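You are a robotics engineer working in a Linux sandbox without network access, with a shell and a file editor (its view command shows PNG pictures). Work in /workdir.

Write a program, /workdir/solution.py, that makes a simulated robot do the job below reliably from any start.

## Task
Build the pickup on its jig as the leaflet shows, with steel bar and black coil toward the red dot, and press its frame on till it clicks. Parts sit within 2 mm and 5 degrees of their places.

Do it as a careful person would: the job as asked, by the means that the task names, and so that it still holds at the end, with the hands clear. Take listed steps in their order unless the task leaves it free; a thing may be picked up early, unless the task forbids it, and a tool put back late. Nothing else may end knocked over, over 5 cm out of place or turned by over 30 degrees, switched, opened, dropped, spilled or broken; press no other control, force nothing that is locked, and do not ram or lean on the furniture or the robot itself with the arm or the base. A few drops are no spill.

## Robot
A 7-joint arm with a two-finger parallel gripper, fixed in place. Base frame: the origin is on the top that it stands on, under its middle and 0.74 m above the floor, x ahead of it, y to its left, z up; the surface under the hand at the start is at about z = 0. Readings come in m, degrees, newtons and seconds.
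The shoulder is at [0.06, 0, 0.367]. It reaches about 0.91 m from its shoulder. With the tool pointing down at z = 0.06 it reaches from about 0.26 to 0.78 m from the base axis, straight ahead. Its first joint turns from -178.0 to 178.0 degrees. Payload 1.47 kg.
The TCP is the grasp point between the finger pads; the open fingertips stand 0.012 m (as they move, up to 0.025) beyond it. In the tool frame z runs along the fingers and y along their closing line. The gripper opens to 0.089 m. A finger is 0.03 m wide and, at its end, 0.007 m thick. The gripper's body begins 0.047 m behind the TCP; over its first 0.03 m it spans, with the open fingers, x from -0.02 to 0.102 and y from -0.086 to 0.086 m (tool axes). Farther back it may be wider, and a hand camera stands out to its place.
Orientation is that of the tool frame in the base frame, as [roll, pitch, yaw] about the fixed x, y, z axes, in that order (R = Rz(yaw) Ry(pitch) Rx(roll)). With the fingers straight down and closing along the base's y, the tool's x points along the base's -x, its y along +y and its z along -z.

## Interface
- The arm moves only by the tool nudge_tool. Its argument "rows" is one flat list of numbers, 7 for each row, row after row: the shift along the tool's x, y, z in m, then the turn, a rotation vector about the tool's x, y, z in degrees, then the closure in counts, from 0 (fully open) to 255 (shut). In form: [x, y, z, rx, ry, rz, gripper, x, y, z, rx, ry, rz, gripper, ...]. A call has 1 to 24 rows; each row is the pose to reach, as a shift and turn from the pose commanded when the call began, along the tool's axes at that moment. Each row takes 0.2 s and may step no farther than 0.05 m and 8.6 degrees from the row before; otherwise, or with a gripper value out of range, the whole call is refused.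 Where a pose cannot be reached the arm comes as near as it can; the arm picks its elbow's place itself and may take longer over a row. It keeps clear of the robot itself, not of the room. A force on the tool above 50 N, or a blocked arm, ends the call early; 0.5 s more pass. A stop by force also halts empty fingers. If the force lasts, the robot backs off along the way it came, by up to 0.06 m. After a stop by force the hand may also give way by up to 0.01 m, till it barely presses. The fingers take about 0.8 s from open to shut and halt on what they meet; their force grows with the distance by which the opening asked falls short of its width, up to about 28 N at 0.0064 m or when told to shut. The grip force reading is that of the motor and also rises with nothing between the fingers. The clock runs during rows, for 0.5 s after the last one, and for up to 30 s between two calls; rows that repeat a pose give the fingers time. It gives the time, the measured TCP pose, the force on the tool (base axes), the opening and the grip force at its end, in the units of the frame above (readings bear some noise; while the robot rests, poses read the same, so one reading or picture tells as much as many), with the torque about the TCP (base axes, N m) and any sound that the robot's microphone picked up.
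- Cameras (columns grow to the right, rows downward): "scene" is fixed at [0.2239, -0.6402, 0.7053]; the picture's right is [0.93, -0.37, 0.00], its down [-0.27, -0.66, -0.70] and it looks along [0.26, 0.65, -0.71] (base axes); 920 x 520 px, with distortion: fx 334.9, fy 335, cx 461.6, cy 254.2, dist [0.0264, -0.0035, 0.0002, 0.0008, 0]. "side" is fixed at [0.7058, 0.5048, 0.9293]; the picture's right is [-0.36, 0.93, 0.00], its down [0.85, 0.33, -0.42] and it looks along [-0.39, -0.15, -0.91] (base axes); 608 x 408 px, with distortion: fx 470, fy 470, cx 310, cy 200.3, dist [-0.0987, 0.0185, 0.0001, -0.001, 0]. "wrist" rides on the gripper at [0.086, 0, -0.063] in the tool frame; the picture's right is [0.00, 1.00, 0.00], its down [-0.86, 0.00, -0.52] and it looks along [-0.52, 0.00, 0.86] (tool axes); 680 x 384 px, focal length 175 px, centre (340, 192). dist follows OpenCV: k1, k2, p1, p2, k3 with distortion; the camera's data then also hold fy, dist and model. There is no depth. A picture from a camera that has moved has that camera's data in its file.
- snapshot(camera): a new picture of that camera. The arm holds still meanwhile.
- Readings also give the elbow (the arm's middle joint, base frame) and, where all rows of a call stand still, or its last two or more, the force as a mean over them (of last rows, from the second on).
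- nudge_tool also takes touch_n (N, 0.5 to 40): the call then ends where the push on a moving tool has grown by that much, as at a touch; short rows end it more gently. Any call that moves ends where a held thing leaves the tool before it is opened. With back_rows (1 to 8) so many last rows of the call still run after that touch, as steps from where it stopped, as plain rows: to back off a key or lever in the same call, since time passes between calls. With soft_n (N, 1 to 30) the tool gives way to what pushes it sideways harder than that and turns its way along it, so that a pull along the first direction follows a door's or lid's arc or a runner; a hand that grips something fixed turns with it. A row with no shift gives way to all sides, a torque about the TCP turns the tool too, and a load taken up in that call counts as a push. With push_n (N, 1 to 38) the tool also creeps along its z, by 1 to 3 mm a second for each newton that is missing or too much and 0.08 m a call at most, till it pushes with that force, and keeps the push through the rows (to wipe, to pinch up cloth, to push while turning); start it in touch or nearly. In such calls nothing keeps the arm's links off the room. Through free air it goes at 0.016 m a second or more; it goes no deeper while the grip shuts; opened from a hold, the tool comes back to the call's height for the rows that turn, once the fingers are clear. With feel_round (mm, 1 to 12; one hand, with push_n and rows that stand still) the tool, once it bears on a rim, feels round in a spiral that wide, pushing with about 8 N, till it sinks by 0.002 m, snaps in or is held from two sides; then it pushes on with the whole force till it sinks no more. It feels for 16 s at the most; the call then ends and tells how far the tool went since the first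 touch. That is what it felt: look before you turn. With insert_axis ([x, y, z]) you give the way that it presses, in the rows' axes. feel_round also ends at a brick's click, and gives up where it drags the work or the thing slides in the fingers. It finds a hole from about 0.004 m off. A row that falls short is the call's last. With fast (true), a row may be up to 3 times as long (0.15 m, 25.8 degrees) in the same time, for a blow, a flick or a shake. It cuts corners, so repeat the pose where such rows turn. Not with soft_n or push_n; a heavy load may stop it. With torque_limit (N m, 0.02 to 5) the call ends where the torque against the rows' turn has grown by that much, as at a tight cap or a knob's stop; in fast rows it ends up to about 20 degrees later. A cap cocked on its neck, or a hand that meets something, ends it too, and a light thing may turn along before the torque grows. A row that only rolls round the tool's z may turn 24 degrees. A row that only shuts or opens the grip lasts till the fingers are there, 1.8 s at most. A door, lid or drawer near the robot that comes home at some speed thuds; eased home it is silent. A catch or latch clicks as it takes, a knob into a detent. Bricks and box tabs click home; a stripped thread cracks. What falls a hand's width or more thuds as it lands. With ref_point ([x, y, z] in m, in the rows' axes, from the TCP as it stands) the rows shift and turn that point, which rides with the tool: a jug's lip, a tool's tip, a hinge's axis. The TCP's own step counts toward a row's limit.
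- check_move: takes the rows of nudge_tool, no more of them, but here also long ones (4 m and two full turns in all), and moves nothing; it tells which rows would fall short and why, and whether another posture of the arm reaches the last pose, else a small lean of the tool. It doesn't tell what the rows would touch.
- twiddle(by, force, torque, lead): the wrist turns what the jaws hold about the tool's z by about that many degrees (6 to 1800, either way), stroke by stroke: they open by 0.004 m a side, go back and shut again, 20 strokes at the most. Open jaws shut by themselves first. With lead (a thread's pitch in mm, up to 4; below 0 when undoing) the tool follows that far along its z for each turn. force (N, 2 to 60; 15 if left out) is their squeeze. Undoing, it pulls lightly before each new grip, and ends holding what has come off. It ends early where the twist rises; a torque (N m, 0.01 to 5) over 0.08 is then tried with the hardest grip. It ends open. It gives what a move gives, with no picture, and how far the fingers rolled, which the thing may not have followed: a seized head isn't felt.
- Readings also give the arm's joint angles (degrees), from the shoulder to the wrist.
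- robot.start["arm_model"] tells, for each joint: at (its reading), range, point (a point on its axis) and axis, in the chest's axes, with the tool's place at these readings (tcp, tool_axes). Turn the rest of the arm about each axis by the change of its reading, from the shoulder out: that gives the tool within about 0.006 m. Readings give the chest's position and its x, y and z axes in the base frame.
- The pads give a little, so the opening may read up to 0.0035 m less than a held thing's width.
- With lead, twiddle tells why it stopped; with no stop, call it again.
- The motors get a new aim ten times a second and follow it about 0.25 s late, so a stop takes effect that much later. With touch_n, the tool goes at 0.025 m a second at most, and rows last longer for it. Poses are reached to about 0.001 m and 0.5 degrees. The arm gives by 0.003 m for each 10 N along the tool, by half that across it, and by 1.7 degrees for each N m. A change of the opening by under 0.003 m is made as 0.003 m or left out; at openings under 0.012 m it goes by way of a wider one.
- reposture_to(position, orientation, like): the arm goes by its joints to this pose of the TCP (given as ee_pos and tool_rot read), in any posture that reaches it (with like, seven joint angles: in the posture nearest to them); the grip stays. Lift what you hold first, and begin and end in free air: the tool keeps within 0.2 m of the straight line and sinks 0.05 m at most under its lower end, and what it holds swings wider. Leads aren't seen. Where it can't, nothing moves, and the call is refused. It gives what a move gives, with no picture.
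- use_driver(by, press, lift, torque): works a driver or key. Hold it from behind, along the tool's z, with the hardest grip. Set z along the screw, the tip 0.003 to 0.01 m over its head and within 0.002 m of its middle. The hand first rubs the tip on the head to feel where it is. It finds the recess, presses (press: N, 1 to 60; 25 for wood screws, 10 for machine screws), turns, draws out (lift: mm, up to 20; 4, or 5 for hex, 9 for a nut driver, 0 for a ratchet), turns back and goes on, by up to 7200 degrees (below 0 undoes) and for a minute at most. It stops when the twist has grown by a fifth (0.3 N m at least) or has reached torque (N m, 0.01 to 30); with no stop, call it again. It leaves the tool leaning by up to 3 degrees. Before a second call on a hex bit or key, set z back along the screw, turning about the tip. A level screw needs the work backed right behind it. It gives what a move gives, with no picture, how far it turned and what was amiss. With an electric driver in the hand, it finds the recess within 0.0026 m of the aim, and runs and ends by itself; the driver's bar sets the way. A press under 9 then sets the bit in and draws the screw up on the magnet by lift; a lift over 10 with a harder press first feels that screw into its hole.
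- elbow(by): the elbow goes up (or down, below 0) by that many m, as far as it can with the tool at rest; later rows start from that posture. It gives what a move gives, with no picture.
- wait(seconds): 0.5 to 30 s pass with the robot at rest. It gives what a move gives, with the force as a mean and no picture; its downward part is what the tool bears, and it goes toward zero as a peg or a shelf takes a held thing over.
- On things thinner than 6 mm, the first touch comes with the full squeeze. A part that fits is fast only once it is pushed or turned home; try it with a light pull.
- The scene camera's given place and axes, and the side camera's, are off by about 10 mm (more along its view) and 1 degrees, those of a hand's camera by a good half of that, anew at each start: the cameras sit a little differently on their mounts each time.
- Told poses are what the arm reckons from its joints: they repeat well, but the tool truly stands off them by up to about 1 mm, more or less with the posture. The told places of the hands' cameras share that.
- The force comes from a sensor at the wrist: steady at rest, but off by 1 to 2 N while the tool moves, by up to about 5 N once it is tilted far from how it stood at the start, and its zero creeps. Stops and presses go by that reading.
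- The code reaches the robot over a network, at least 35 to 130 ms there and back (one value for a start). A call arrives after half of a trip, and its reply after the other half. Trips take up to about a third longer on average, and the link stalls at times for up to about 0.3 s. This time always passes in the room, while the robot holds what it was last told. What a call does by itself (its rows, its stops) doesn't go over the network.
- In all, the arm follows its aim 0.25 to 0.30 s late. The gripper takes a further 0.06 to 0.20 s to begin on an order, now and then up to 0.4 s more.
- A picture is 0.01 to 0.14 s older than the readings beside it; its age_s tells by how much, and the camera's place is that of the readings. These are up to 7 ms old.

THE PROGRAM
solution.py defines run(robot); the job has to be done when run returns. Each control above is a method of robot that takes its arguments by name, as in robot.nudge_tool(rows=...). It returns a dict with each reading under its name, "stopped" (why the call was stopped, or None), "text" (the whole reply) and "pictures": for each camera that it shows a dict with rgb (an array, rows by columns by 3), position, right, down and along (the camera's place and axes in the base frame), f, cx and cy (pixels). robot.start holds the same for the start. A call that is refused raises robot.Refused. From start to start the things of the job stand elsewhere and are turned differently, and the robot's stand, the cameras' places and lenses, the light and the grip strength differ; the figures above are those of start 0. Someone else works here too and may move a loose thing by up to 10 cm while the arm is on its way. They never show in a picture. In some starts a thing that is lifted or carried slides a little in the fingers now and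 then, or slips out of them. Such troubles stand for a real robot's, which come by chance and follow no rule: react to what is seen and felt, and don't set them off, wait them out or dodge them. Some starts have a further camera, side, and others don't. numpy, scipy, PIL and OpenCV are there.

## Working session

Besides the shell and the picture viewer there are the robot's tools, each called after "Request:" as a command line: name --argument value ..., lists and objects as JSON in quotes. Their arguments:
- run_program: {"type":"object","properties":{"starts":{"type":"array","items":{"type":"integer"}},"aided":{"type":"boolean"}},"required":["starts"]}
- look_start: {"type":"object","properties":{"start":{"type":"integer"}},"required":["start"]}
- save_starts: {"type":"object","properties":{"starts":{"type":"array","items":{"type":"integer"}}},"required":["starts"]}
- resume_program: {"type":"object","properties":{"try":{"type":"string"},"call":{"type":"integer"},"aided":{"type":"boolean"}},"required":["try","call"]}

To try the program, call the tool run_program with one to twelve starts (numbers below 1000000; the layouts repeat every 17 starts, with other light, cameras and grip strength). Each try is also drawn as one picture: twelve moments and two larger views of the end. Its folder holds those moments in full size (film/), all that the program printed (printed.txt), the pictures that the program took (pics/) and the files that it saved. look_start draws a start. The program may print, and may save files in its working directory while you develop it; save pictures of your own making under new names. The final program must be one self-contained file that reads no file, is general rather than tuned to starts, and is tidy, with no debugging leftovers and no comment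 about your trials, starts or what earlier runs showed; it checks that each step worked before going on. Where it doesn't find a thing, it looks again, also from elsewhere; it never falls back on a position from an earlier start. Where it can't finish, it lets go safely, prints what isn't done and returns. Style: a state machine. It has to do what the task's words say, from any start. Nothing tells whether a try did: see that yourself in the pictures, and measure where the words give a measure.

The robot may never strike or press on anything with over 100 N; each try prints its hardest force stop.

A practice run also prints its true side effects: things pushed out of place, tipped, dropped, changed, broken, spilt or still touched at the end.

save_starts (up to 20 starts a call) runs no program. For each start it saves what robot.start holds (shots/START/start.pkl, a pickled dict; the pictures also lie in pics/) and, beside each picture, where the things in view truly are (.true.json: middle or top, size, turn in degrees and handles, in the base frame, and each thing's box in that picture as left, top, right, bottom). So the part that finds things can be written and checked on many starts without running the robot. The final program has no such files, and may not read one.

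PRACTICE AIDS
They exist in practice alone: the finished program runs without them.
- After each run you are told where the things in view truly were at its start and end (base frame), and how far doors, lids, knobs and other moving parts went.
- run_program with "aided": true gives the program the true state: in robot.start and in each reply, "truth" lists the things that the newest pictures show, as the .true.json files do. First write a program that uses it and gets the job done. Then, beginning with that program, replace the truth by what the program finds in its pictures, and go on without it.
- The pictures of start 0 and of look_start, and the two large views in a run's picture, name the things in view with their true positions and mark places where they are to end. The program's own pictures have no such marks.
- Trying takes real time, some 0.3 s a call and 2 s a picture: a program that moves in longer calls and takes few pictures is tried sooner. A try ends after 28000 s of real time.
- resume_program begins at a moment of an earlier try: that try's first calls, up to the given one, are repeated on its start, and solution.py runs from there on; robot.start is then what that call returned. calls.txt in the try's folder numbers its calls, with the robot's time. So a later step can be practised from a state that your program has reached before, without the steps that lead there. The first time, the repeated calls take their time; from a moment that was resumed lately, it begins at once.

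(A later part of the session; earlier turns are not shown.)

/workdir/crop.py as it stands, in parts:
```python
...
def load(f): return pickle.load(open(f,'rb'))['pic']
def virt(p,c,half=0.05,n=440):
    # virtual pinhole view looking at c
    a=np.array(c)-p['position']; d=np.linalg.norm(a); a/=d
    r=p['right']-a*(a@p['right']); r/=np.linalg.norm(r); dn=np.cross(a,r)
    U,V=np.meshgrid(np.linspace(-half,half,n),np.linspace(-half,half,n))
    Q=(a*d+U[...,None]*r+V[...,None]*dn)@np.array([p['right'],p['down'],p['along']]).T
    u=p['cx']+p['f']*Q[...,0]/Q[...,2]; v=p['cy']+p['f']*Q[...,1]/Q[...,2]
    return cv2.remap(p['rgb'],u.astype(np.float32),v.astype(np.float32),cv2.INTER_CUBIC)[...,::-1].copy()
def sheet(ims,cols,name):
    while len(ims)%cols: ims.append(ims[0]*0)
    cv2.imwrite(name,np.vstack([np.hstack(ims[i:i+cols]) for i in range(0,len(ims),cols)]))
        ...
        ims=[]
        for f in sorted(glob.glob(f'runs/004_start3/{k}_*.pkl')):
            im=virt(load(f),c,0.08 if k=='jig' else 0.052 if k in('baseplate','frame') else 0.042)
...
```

View /workdir/v/jig.png

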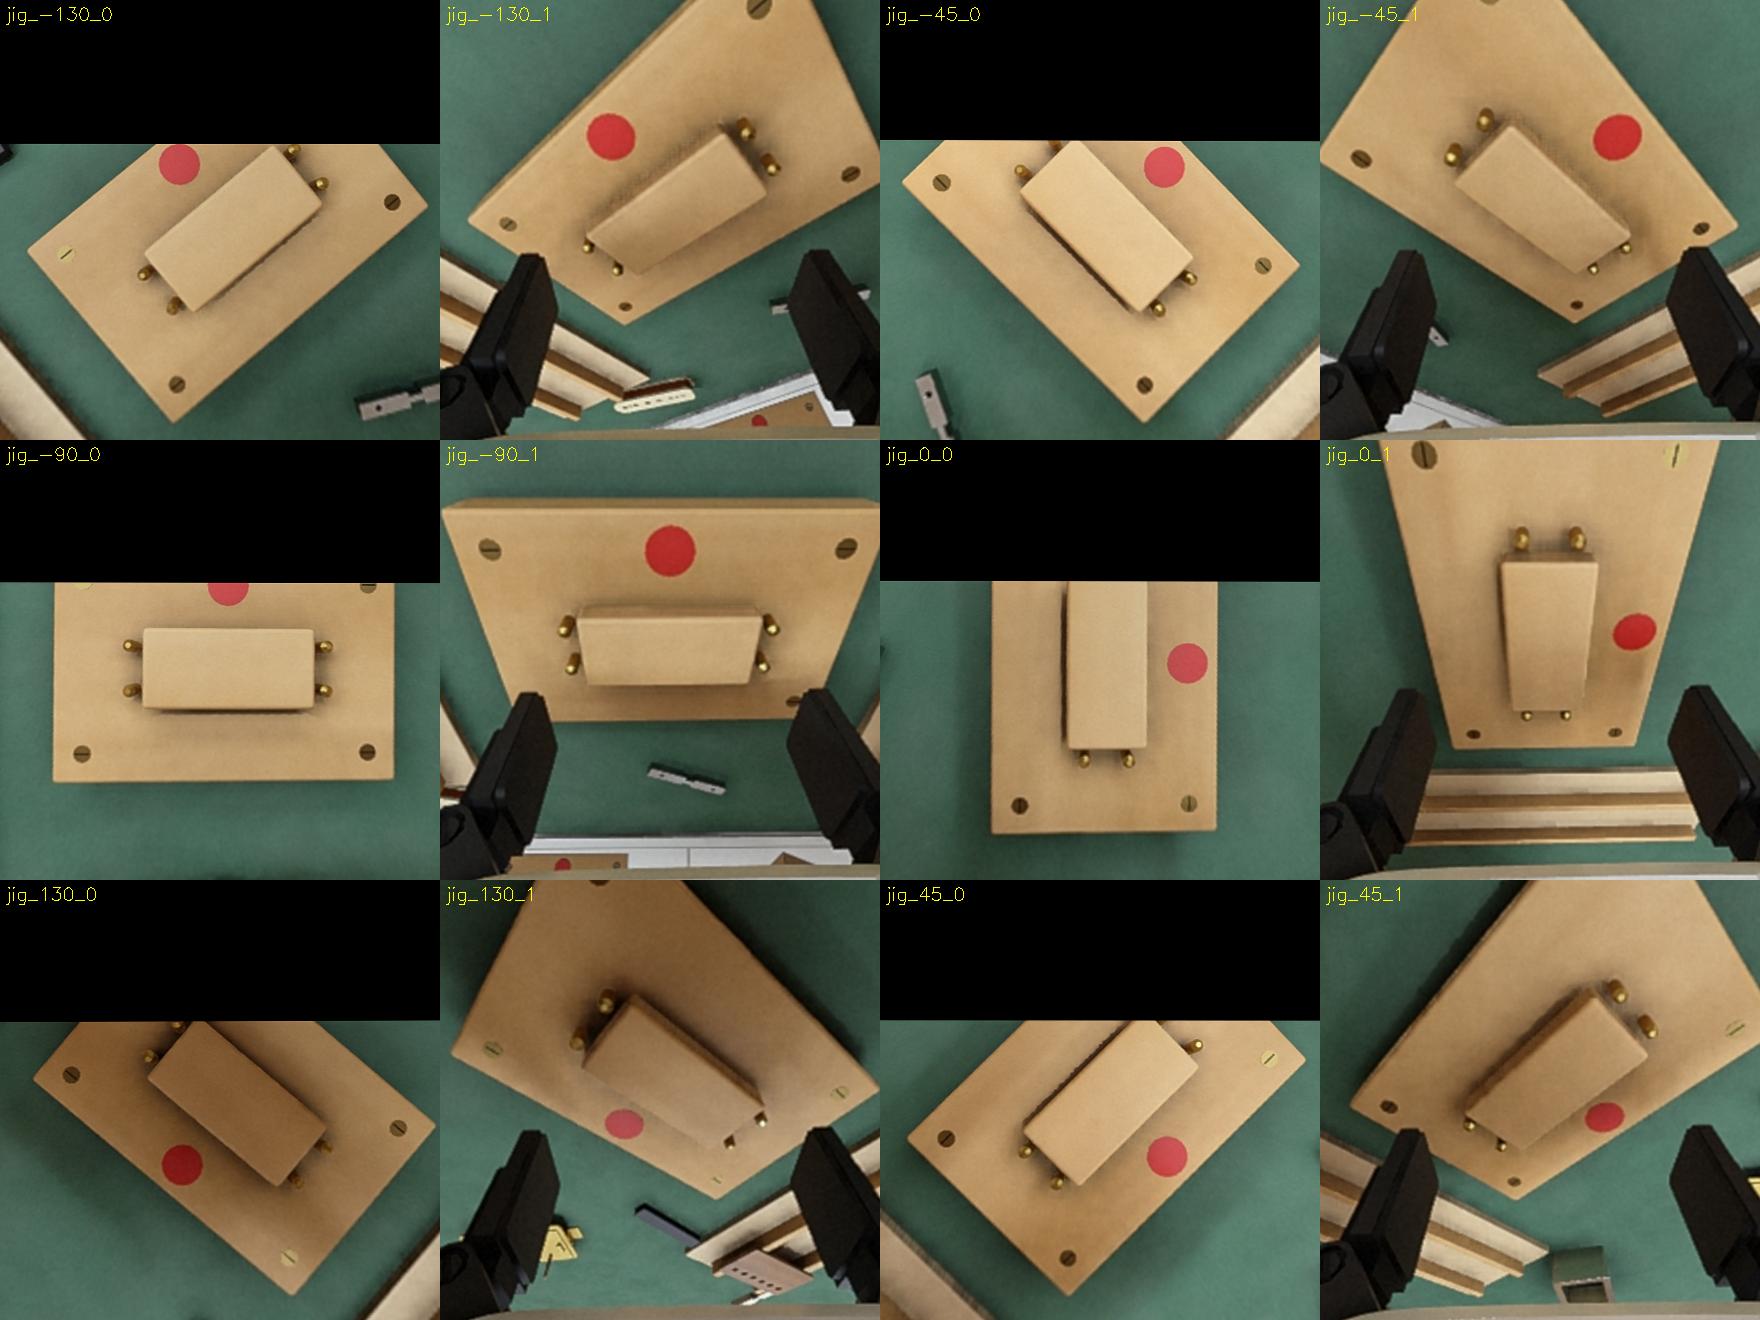

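View /workdir/v/baseplate.png

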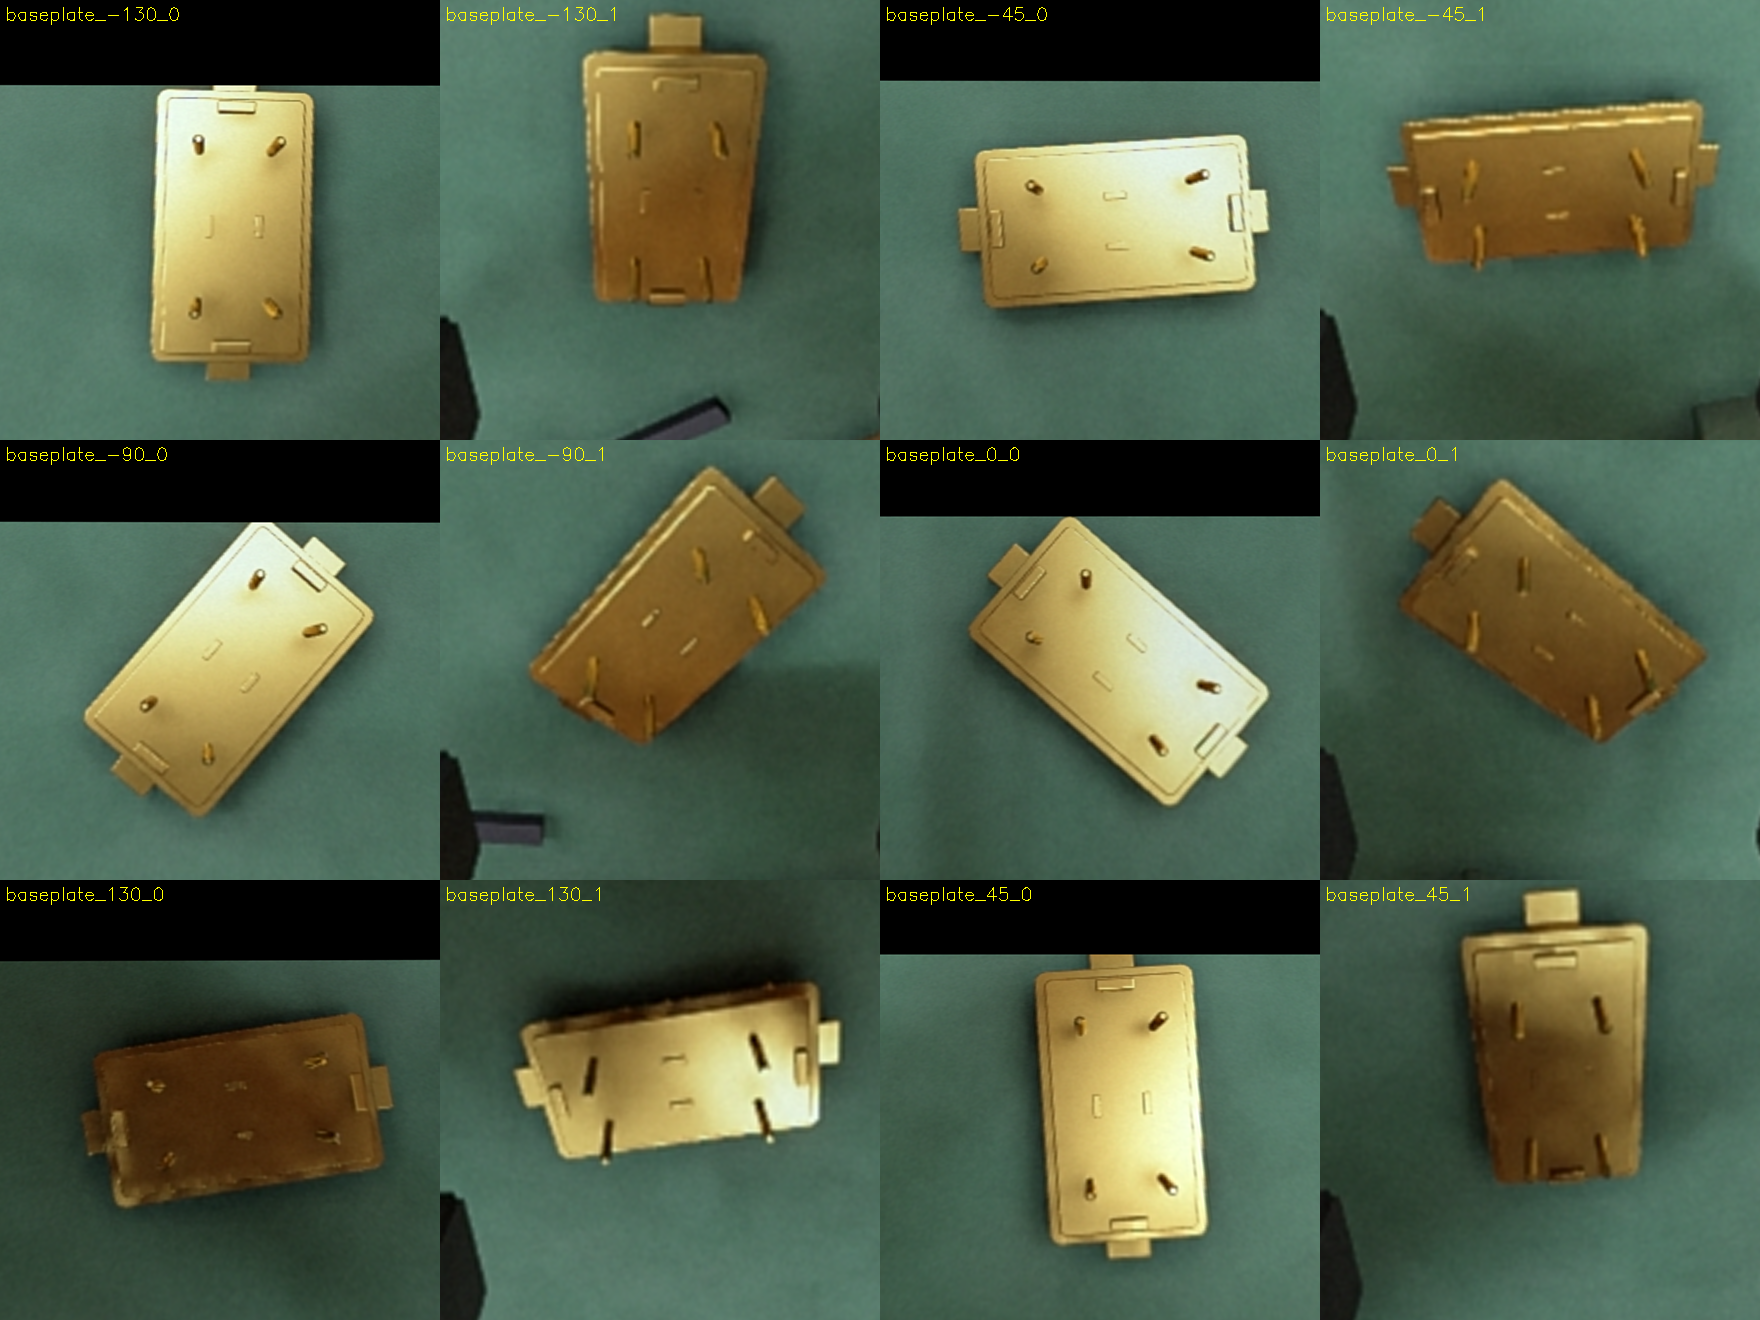

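```bash
cd /workdir; python3 - <<'E'
from crop import *
C=dict(magnet=[0.538,-0.009,0.003],bar=[0.433,0.223,0.003],spacer=[0.675,-0.044,0.003],black=[0.698,0.05,0.007],cream=[0.585,0.243,0.006],plate=[0.62,0.007,0.018],frame=[0.323,-0.078,0.012])
for name,ks in [('a',['magnet','bar','spacer']),('b',['black','cream','plate','frame'])]:
    ims=[]
    for k in ks:
        fs=sorted(glob.glob(f'runs/004_start3/{k}_*.pkl'))
        fs=[fs[i] for i in np.linspace(0,len(fs)-1,5).round().astype(int)]
        for f in fs:
            im=virt(load(f),C[k],0.048 if k=='frame' else 0.04,380)
            cv2.putText(im,f.split('/')[-1][:-4],(5,20),0,0.6,(0,255,255),1); ims.append(im)
    sheet(ims,5,f'v/{name}.png')
E
```

```text
(no output)
```

View /workdir/v/a.png

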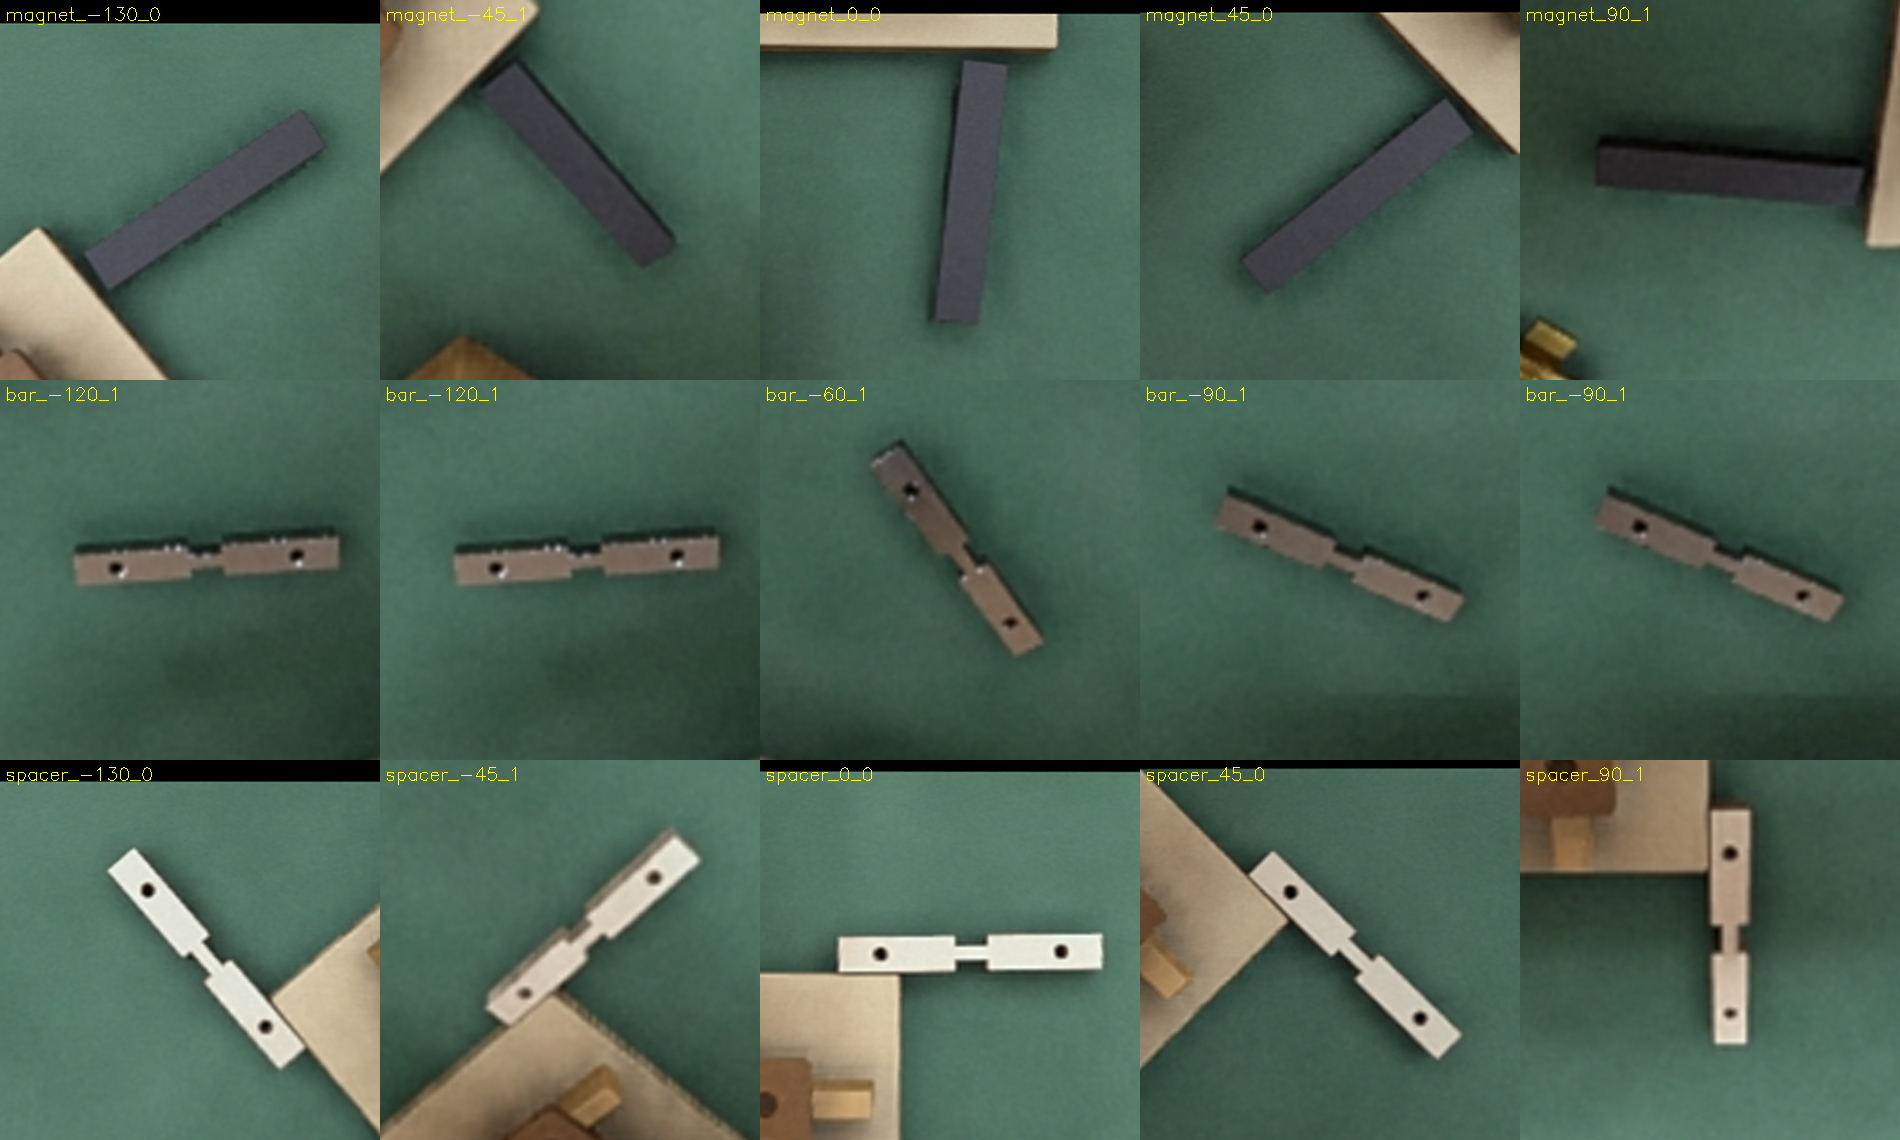

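View /workdir/v/b.png

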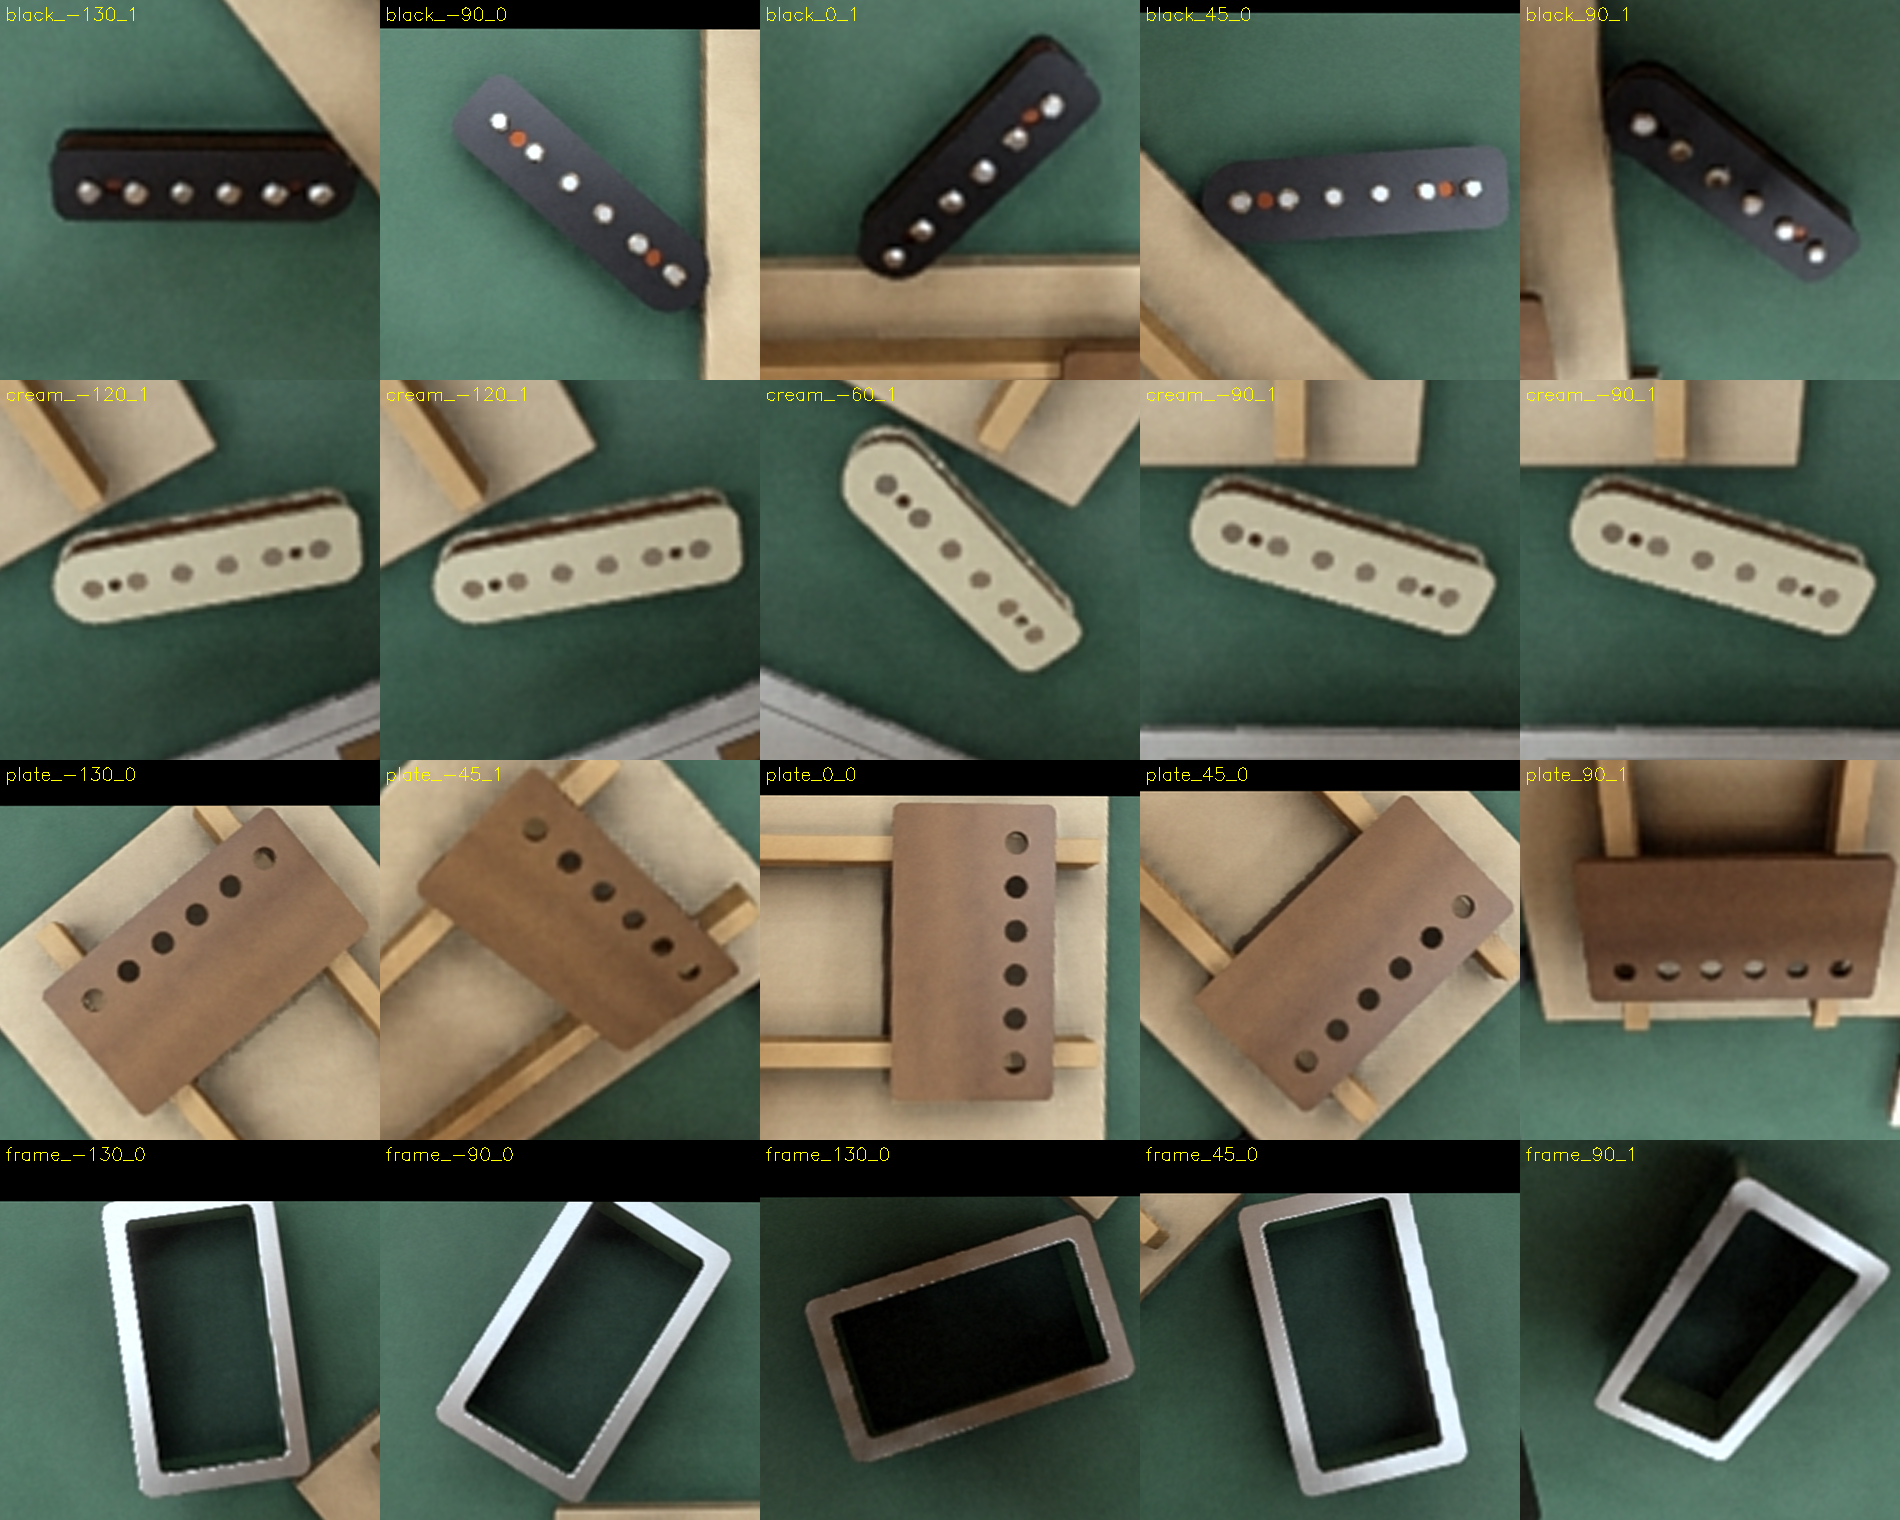

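Request:
save_starts --starts '[17,18,21,22,30,31,34,47,1000,1001,1002,1003]'

```text
shots/17: start.pkl, pics/000_scene.true.json, pics/000_wrist.true.json, pics/000_side.true.json
shots/18: start.pkl, pics/000_scene.true.json, pics/000_wrist.true.json, pics/000_side.true.json
shots/21: start.pkl, pics/000_scene.true.json, pics/000_wrist.true.json, pics/000_side.true.json
shots/22: start.pkl, pics/000_scene.true.json, pics/000_wrist.true.json, pics/000_side.true.json
shots/30: start.pkl, pics/000_scene.true.json, pics/000_wrist.true.json, pics/000_side.true.json
shots/31: start.pkl, pics/000_scene.true.json, pics/000_wrist.true.json, pics/000_side.true.json
shots/34: start.pkl, pics/000_scene.true.json, pics/000_wrist.true.json, pics/000_side.true.json
shots/47: start.pkl, pics/000_scene.true.json, pics/000_wrist.true.json, pics/000_side.true.json
shots/1000: start.pkl, pics/000_scene.true.json, pics/000_wrist.true.json, pics/000_side.true.json
shots/1001: start.pkl, pics/000_scene.true.json, pics/000_wrist.true.json, pics/000_side.true.json
shots/1002: start.pkl, pics/000_scene.true.json, pics/000_wrist.true.json, pics/000_side.true.json
shots/1003: start.pkl, pics/000_scene.true.json, pics/000_wrist.true.json, pics/000_side.true.json
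```

```bash
cd /workdir; python3 - <<'E'
import pickle,json,os,numpy as np
from scipy.spatial.transform import Rotation as Rot
def things(s):
    d=pickle.load(open(f'shots/{s}/start.pkl','rb')); th={}
    for c in d['pictures']:
        for t in json.load(open(f'shots/{s}/pics/000_{c}.true.json'))['things']: th[t['name']]=t
    return d,th
for s in sorted(int(x) for x in os.listdir('shots')):
    d,th=things(s); d0,t0=things(s%17)
    R=Rot.from_euler('xyz',d['tool_rot'],degrees=True).as_matrix(); p=d['pictures']['wrist']
    diff=max(np.abs(np.array(th[k]['centre'])-t0[k]['centre']).max() for k in th if k in t0 and 'spool' not in k)
    print(s,round(diff,3),d['ee_pos'],list(d['pictures']),np.round(R.T@(p['position']-d['ee_pos']),4),np.round(R.T@p['along'],4),np.round(R.T@p['right'],4),p['f'], d['pictures']['scene']['position'])
E
```

```text
0 0.0 [0.2526, 0.2739, 0.2777] ['scene', 'wrist', 'side'] [ 0.0857 -0.0009 -0.0627] [-5.176e-01 -1.000e-04  8.557e-01] [6.e-04 1.e+00 6.e-04] 175.1 [ 0.2239 -0.6402  0.7053]
1 0.0 [0.29, 0.3292, 0.2862] ['scene', 'wrist', 'side'] [ 0.0855  0.0002 -0.0625] [-5.178e-01  2.000e-04  8.555e-01] [-0.e+00  1.e+00 -2.e-04] 175.1 [ 0.3944 -0.4852  0.5456]
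2 0.0 [0.4464, 0.0031, 0.3207] ['scene', 'wrist', 'side'] [ 0.0866 -0.0014 -0.0626] [-0.5171  0.0017  0.856 ] [ 9.0e-04  1.0e+00 -1.3e-03] 175.1 [ 0.2294 -0.4928  0.5466]
3 0.0 [0.4807, 0.1116, 0.3517] ['scene', 'wrist', 'side'] [ 0.0853  0.0002 -0.0624] [-0.5166 -0.0016  0.8563] [6.0e-04 1.0e+00 2.3e-03] 175.1 [ 0.0616 -0.6455  0.5441]
4 0.0 [0.3324, 0.333, 0.2865] ['scene', 'wrist', 'side'] [ 0.0864 -0.0015 -0.0624] [-0.5168  0.0015  0.8561] [ 0.0011  1.     -0.001 ] 175.1 [ 0.0538 -0.4806  0.5473]
5 0.0 [0.3378, -0.3391, 0.2541] ['scene', 'wrist', 'side'] [ 0.0876 -0.0006 -0.0622] [-5.170e-01 -2.000e-04  8.561e-01] [2.e-04 1.e+00 4.e-04] 175.1 [0.0591 0.489  0.5512]
6 0.0 [0.4626, -0.0111, 0.2886] ['scene', 'wrist', 'side'] [ 0.0864  0.0014 -0.0624] [-5.180e-01  4.000e-04  8.554e-01] [ 5.e-04  1.e+00 -2.e-04] 175.1 [ 0.2172 -0.6373  0.5563]
7 0.0 [0.4301, 0.1118, 0.3222] ['scene', 'wrist', 'side'] [ 0.0858  0.0015 -0.0623] [-5.179e-01 -1.000e-04  8.554e-01] [-7.e-04  1.e+00 -4.e-04] 175.1 [ 0.0546 -0.6367  0.7074]
8 0.0 [0.4684, -0.2266, 0.2884] ['scene', 'wrist', 'side'] [ 0.085   0.0006 -0.0626] [-0.5168  0.0009  0.8562] [-7.0e-04  1.0e+00 -1.5e-03] 175.1 [ 0.0548 -0.6382  0.5447]
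9 0.0 [0.3159, 0.3772, 0.3357] ['scene', 'wrist', 'side'] [ 0.0856 -0.0014 -0.0623] [-0.515  -0.0017  0.8572] [2.0e-04 1.0e+00 2.1e-03] 175.1 [ 0.0494 -0.639   0.7025]
10 0.0 [0.2482, 0.2718, 0.3341] ['scene', 'wrist', 'side'] [ 0.0873  0.0006 -0.0625] [-0.5159 -0.0014  0.8567] [-1.2e-03  1.0e+00  9.0e-04] 175.1 [ 0.2286 -0.6399  0.5455]
11 0.0 [0.3447, -0.2041, 0.3282] ['scene', 'wrist', 'side'] [ 0.0873  0.0008 -0.0626] [-0.5164 -0.      0.8564] [1.1e-03 1.0e+00 7.0e-04] 175.1 [ 0.4088 -0.4913  0.544 ]
12 0.0 [0.3243, 0.251, 0.2476] ['scene', 'wrist', 'side'] [ 0.0873 -0.0003 -0.0625] [-5.168e-01 -6.000e-04  8.562e-01] [-6.e-04  1.e+00  3.e-04] 175.1 [ 0.0457 -0.4892  0.5465]
13 0.0 [0.4623, 0.0139, 0.2986] ['scene', 'wrist', 'side'] [ 0.0845 -0.0003 -0.0624] [-5.163e-01 -6.000e-04  8.564e-01] [-8.e-04  1.e+00  2.e-04] 175.1 [ 0.2268 -0.4923  0.5449]
14 0.0 [0.4544, 0.0871, 0.3488] ['scene', 'wrist', 'side'] [ 0.0869  0.0008 -0.0629] [-5.166e-01 -6.000e-04  8.563e-01] [-1.5e-03  1.0e+00 -2.0e-04] 175.1 [ 0.0627 -0.6415  0.7066]
15 0.0 [0.4603, 0.2695, 0.2601] ['scene', 'wrist', 'side'] [ 0.0856  0.0015 -0.0625] [-5.163e-01 -5.000e-04  8.563e-01] [-7.e-04  1.e+00  2.e-04] 175.1 [ 0.0466 -0.4909  0.7012]
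16 0.0 [0.2671, 0.3666, 0.3267] ['scene', 'wrist', 'side'] [ 0.0859  0.0012 -0.0626] [-0.517  -0.0021  0.856 ] [-0.0011  1.      0.0018] 175.1 [ 0.0621 -0.6424  0.5513]
17 0.0 [0.3397, 0.2433, 0.2541] ['scene', 'wrist', 'side'] [ 0.0854  0.0009 -0.0627] [-5.187e-01  4.000e-04  8.549e-01] [ 2.e-04  1.e+00 -5.e-04] 175.1 [ 0.2197 -0.4889  0.5458]
18 0.001 [0.3917, 0.1644, 0.3544] ['scene', 'wrist', 'side'] [ 0.0848 -0.0006 -0.0624] [-0.5174 -0.0015  0.8558] [-1.7e-03  1.0e+00  7.0e-04] 175.1 [ 0.2261 -0.6387  0.7047]
21 0.0 [0.4525, 0.2835, 0.2801] ['scene', 'wrist', 'side'] [ 0.0863  0.0012 -0.0625] [-5.187e-01  7.000e-04  8.549e-01] [-1.e-04  1.e+00 -1.e-03] 175.1 [ 0.3959 -0.4885  0.5472]
22 0.0 [0.2374, -0.3535, 0.3551] ['scene', 'wrist', 'side'] [ 0.0864  0.0012 -0.0623] [-0.5183 -0.001   0.8552] [-1.5e-03  1.0e+00  2.0e-04] 175.1 [ 0.0609 -0.6482  0.5458]
30 0.0 [0.0514, -0.3769, 0.2573] ['scene', 'wrist', 'side'] [ 0.0875  0.0008 -0.0622] [-5.182e-01  6.000e-04  8.553e-01] [ 0.0013  1.     -0.    ] 175.1 [ 0.3926 -0.6454  0.7037]
31 0.0 [0.4496, 0.1097, 0.3278] ['scene', 'wrist', 'side'] [ 0.0863  0.001  -0.0626] [-0.5173  0.0009  0.8558] [-0.      1.     -0.0011] 175.1 [ 0.2243 -0.4876  0.6992]
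34 0.0 [0.4832, 0.2271, 0.2495] ['scene', 'wrist', 'side'] [ 0.0854 -0.0006 -0.0627] [-5.179e-01 -2.000e-04  8.554e-01] [-1.1e-03  1.0e+00 -5.0e-04] 175.1 [0.4019 0.6491 0.7011]
47 0.0 [0.3561, -0.2836, 0.3049] ['scene', 'wrist', 'side'] [ 0.0854 -0.0006 -0.0624] [-5.179e-01 -4.000e-04  8.555e-01] [0.e+00 1.e+00 5.e-04] 175.1 [ 0.053  -0.4909  0.5443]
1000 0.0 [0.3945, 0.1145, 0.3483] ['scene', 'wrist', 'side'] [ 0.0861 -0.0013 -0.0625] [-5.17e-01  7.00e-04  8.56e-01] [ 7.e-04  1.e+00 -5.e-04] 175.1 [ 0.23   -0.4905  0.5499]
1001 0.0 [0.3636, -0.3295, 0.3403] ['scene', 'wrist', 'side'] [ 0.0875 -0.     -0.0623] [-5.167e-01  5.000e-04  8.562e-01] [-6.e-04  1.e+00 -1.e-03] 175.1 [ 0.0614 -0.6467  0.5434]
1002 0.0 [0.3619, 0.214, 0.2551] ['scene', 'wrist', 'side'] [ 0.0863  0.0013 -0.0626] [-5.171e-01  1.000e-04  8.560e-01] [ 2.e-04  1.e+00 -1.e-04] 175.1 [ 0.0603 -0.6461  0.7057]
1003 0.0 [0.3769, 0.3478, 0.261] ['scene', 'wrist', 'side'] [ 0.0874 -0.0009 -0.0624] [-5.174e-01  7.000e-04  8.558e-01] [ 3.e-04  1.e+00 -7.e-04] 175.1 [ 0.2161 -0.6365  0.5506]
```

```bash
cd /workdir; cat > geo.py <<'E'
"""dev: parametric edge models and bundle adjustment"""
import numpy as np, cv2, pickle, glob
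from scipy.spatial.transform import Rotation as Rot
def T_of(R=np.eye(3),p=(0,0,0)):
    T=np.eye(4); T[:3,:3]=R; T[:3,3]=p; return T
def exp6(v): return T_of(Rot.from_rotvec(v[3:6]).as_matrix(),v[:3])
def log6(T): return np.r_[T[:3,3],Rot.from_matrix(T[:3,:3]).as_rotvec()]
def Rz(a): return Rot.from_euler('z',a,degrees=True).as_matrix()
def ap(T,P): return P@T[:3,:3].T+T[:3,3]
inv=np.linalg.inv
class View:
    def __init__(s,f):
        d=pickle.load(open(f,'rb')); p=d['pic']; s.name=f.split('/')[-1][:-4]; s.read=d.get('read')
        s.rgb=p['rgb']; s.im=p['rgb'].astype(np.float32)
        s.T0=T_of(Rot.from_matrix(np.array([p['right'],p['down'],p['along']]).T).as_matrix(),p['position']); s.T=s.T0.copy()
        s.f=p['f']; s.c=np.array([p['cx'],p['cy']],float)
    def proj(s,P,T=None):
        Q=ap(inv(s.T if T is None else T),P); return s.c+s.f*Q[...,:2]/Q[...,2:]
def line(a,b,n):
    a,b=np.array(a,float),np.array(b,float); t=(np.arange(n)+.5)/n
    return a+t[:,None]*(b-a),np.tile((b-a)/np.linalg.norm(b-a),(n,1))
def arc(c,r,n,a0=0,a1=360):
    a=np.radians(a0+(a1-a0)*(np.arange(n)+.5)/n)
    return np.array(c)+r*np.c_[np.cos(a),np.sin(a),0*a],np.c_[-np.sin(a),np.cos(a),0*a]
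def rect(hx,hy,z,nx,ny,r=0.001,c=(0,0)):
    o=np.array([c[0],c[1],z])
    return [line(o+[-hx+r,-hy,0],o+[hx-r,-hy,0],nx),line(o+[hx,-hy+r,0],o+[hx,hy-r,0],ny),line(o+[hx-r,hy,0],o+[-hx+r,hy,0],nx),line(o+[-hx,hy-r,0],o+[-hx,-hy+r,0],ny)]
def cat(L): return np.vstack([l[0] for l in L]),np.vstack([l[1] for l in L])
def box_hit(o,P,lo,hi,eps=0.0004):
    d=o-P; L=np.linalg.norm(d,axis=1); d=d/L[:,None]+1e-12
    t0=(np.array(lo)+eps*.25-P)/d; t1=(np.array(hi)-eps*.25-P)/d
    tn=np.minimum(t0,t1).max(1); tf=np.maximum(t0,t1).min(1)
    return (tf>np.maximum(tn,0)+1e-5)&(tn<L)
def finger_mask(v,uv):
    g=cv2.GaussianBlur(v.im.max(2),(0,0),1)<60; g[:215]=0
    n,l=cv2.connectedComponents(g.astype(np.uint8)); keep=np.unique(l[345,:]); m=np.isin(l,keep[keep>0]); m[335:]=1
    m=cv2.dilate(m.astype(np.uint8),np.ones((9,9)))
    u=np.clip(uv.round().astype(int),0,[679,383]); return m[u[:,1],u[:,0]]>0
def measure(v,P,D,rng):
    uv=v.proj(P); t=v.proj(P+1e-4*D)-uv; t/=np.linalg.norm(t,axis=1)[:,None]; n=np.c_[t[:,1],-t[:,0]]
    s=np.arange(-rng-1,rng+1.01,0.25)
    prof=0
    for k in (-0.7,0,0.7):
        q=(uv[:,None]+s[None,:,None]*n[:,None]+k*t[:,None]).astype(np.float32)
        prof=prof+cv2.remap(v.im,q[...,0],q[...,1],cv2.INTER_CUBIC)/3
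    g=np.linalg.norm(prof[:,4:]-prof[:,:-4],axis=2); s=s[2:-2]
    pk=(g[:,1:-1]>=g[:,:-2])&(g[:,1:-1]>g[:,2:])
    sc=np.where(pk,g[:,1:-1]*np.exp(-0.5*(s[1:-1]/rng)**2),0); i=sc.argmax(1)+1; a=np.arange(len(P))
    g0,g1,g2=g[a,i-1],g[a,i],g[a,i+1]
    off=s[i]+0.25*np.clip(0.5*(g0-g2)/(g0-2*g1+g2-1e-9),-1,1)
    ok=(sc.max(1)>6)&(uv[:,0]>4)&(uv[:,0]<675)&(uv[:,1]>4)&(uv[:,1]<380)&~finger_mask(v,uv)
    return uv+off[:,None]*n,n,np.minimum(g1/30,1)*ok
def overlay(v,P,c,half=0.05,n=440):
    a=np.array(c)-v.T[:3,3]; d=np.linalg.norm(a); a/=d
    r=v.T[:3,0]-a*(a@v.T[:3,0]); r/=np.linalg.norm(r); dn=np.cross(a,r)
    U,V=np.meshgrid(np.linspace(-half,half,n),np.linspace(-half,half,n))
    uv=v.proj(v.T[:3,3]+a*d+U[...,None]*r+V[...,None]*dn).astype(np.float32)
    im=cv2.remap(v.rgb,uv[...,0],uv[...,1],cv2.INTER_CUBIC)[...,::-1].copy()
    Q=P-v.T[:3,3]; q=(np.c_[Q@r,Q@dn]/(Q@a)[:,None]*d+half)/(2*half)*(n-1)
    for x in q: cv2.circle(im,(int(x[0]*16),int(x[1]*16)),14,(255,0,255),-1,cv2.LINE_AA,4)
    cv2.putText(im,v.name,(5,15),0,0.5,(0,255,255),1)
    return im
def sheet(ims,cols,name):
    while len(ims)%cols: ims.append(ims[0]*0)
    cv2.imwrite(name,np.vstack([np.hstack(ims[i:i+cols]) for i in range(0,len(ims),cols)]))
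def ortho(v,T,z,hx,hy,S=10000):
    X,Y=np.meshgrid(np.arange(-hx,hx,1/S),np.arange(hy,-hy,-1/S))
    uv=v.proj(ap(T,np.stack([X,Y,0*X+z],-1))).astype(np.float32)
    return cv2.remap(v.rgb,uv[...,0],uv[...,1],cv2.INTER_CUBIC)[...,::-1].copy()
E
cat > fitjig.py <<'E'
from geo import *
from scipy.optimize import least_squares
V=[View(f) for f in sorted(glob.glob('runs/004_start3/jig_*.pkl'))]
# init by the red dot + corners: triangulate dot with mount error
obs=[]
for v in V:
    im=v.im; r=((im[...,0]>1.8*im[...,1])&(im[...,2]>0.8*im[...,1])&(im[...,0]>70)).astype(np.uint8); r[280:]=0
    n,l,st,c=cv2.connectedComponentsWithStats(r); k=1+st[1:,4].argmax()
    if st[k,1]>1: obs.append((v,c[k]))
def res(x): return np.r_[np.concatenate([v.proj(x[:3],v.T0@exp6(x[3:]))-c for v,c in obs]),x[3:6]/0.005*0.3,x[6:]/0.01*0.3]
r=least_squares(res,np.r_[0.45,0.06,0.02,np.zeros(6)],x_scale=1e-3); print(r.x.round(4),np.abs(r.fun).max())
for v in V: v.T=v.T0@exp6(r.x[3:])
T=T_of(p=[r.x[0],r.x[1]+0.033,0])
ims=[ortho(v,T,r.x[2],0.08,0.06,3000) for v in V]
for im in ims:
    for x in range(0,480,30): im[::6,x]=255
    for y in range(0,360,30): im[y,::6]=255
sheet(ims[:12],4,'v/a.png')
E
python3 fitjig.py
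```

```text
[ 0.4509  0.0605  0.0114 -0.0065 -0.0013 -0.0014 -0.0035  0.0132  0.0074] 1.1122874522907154
```

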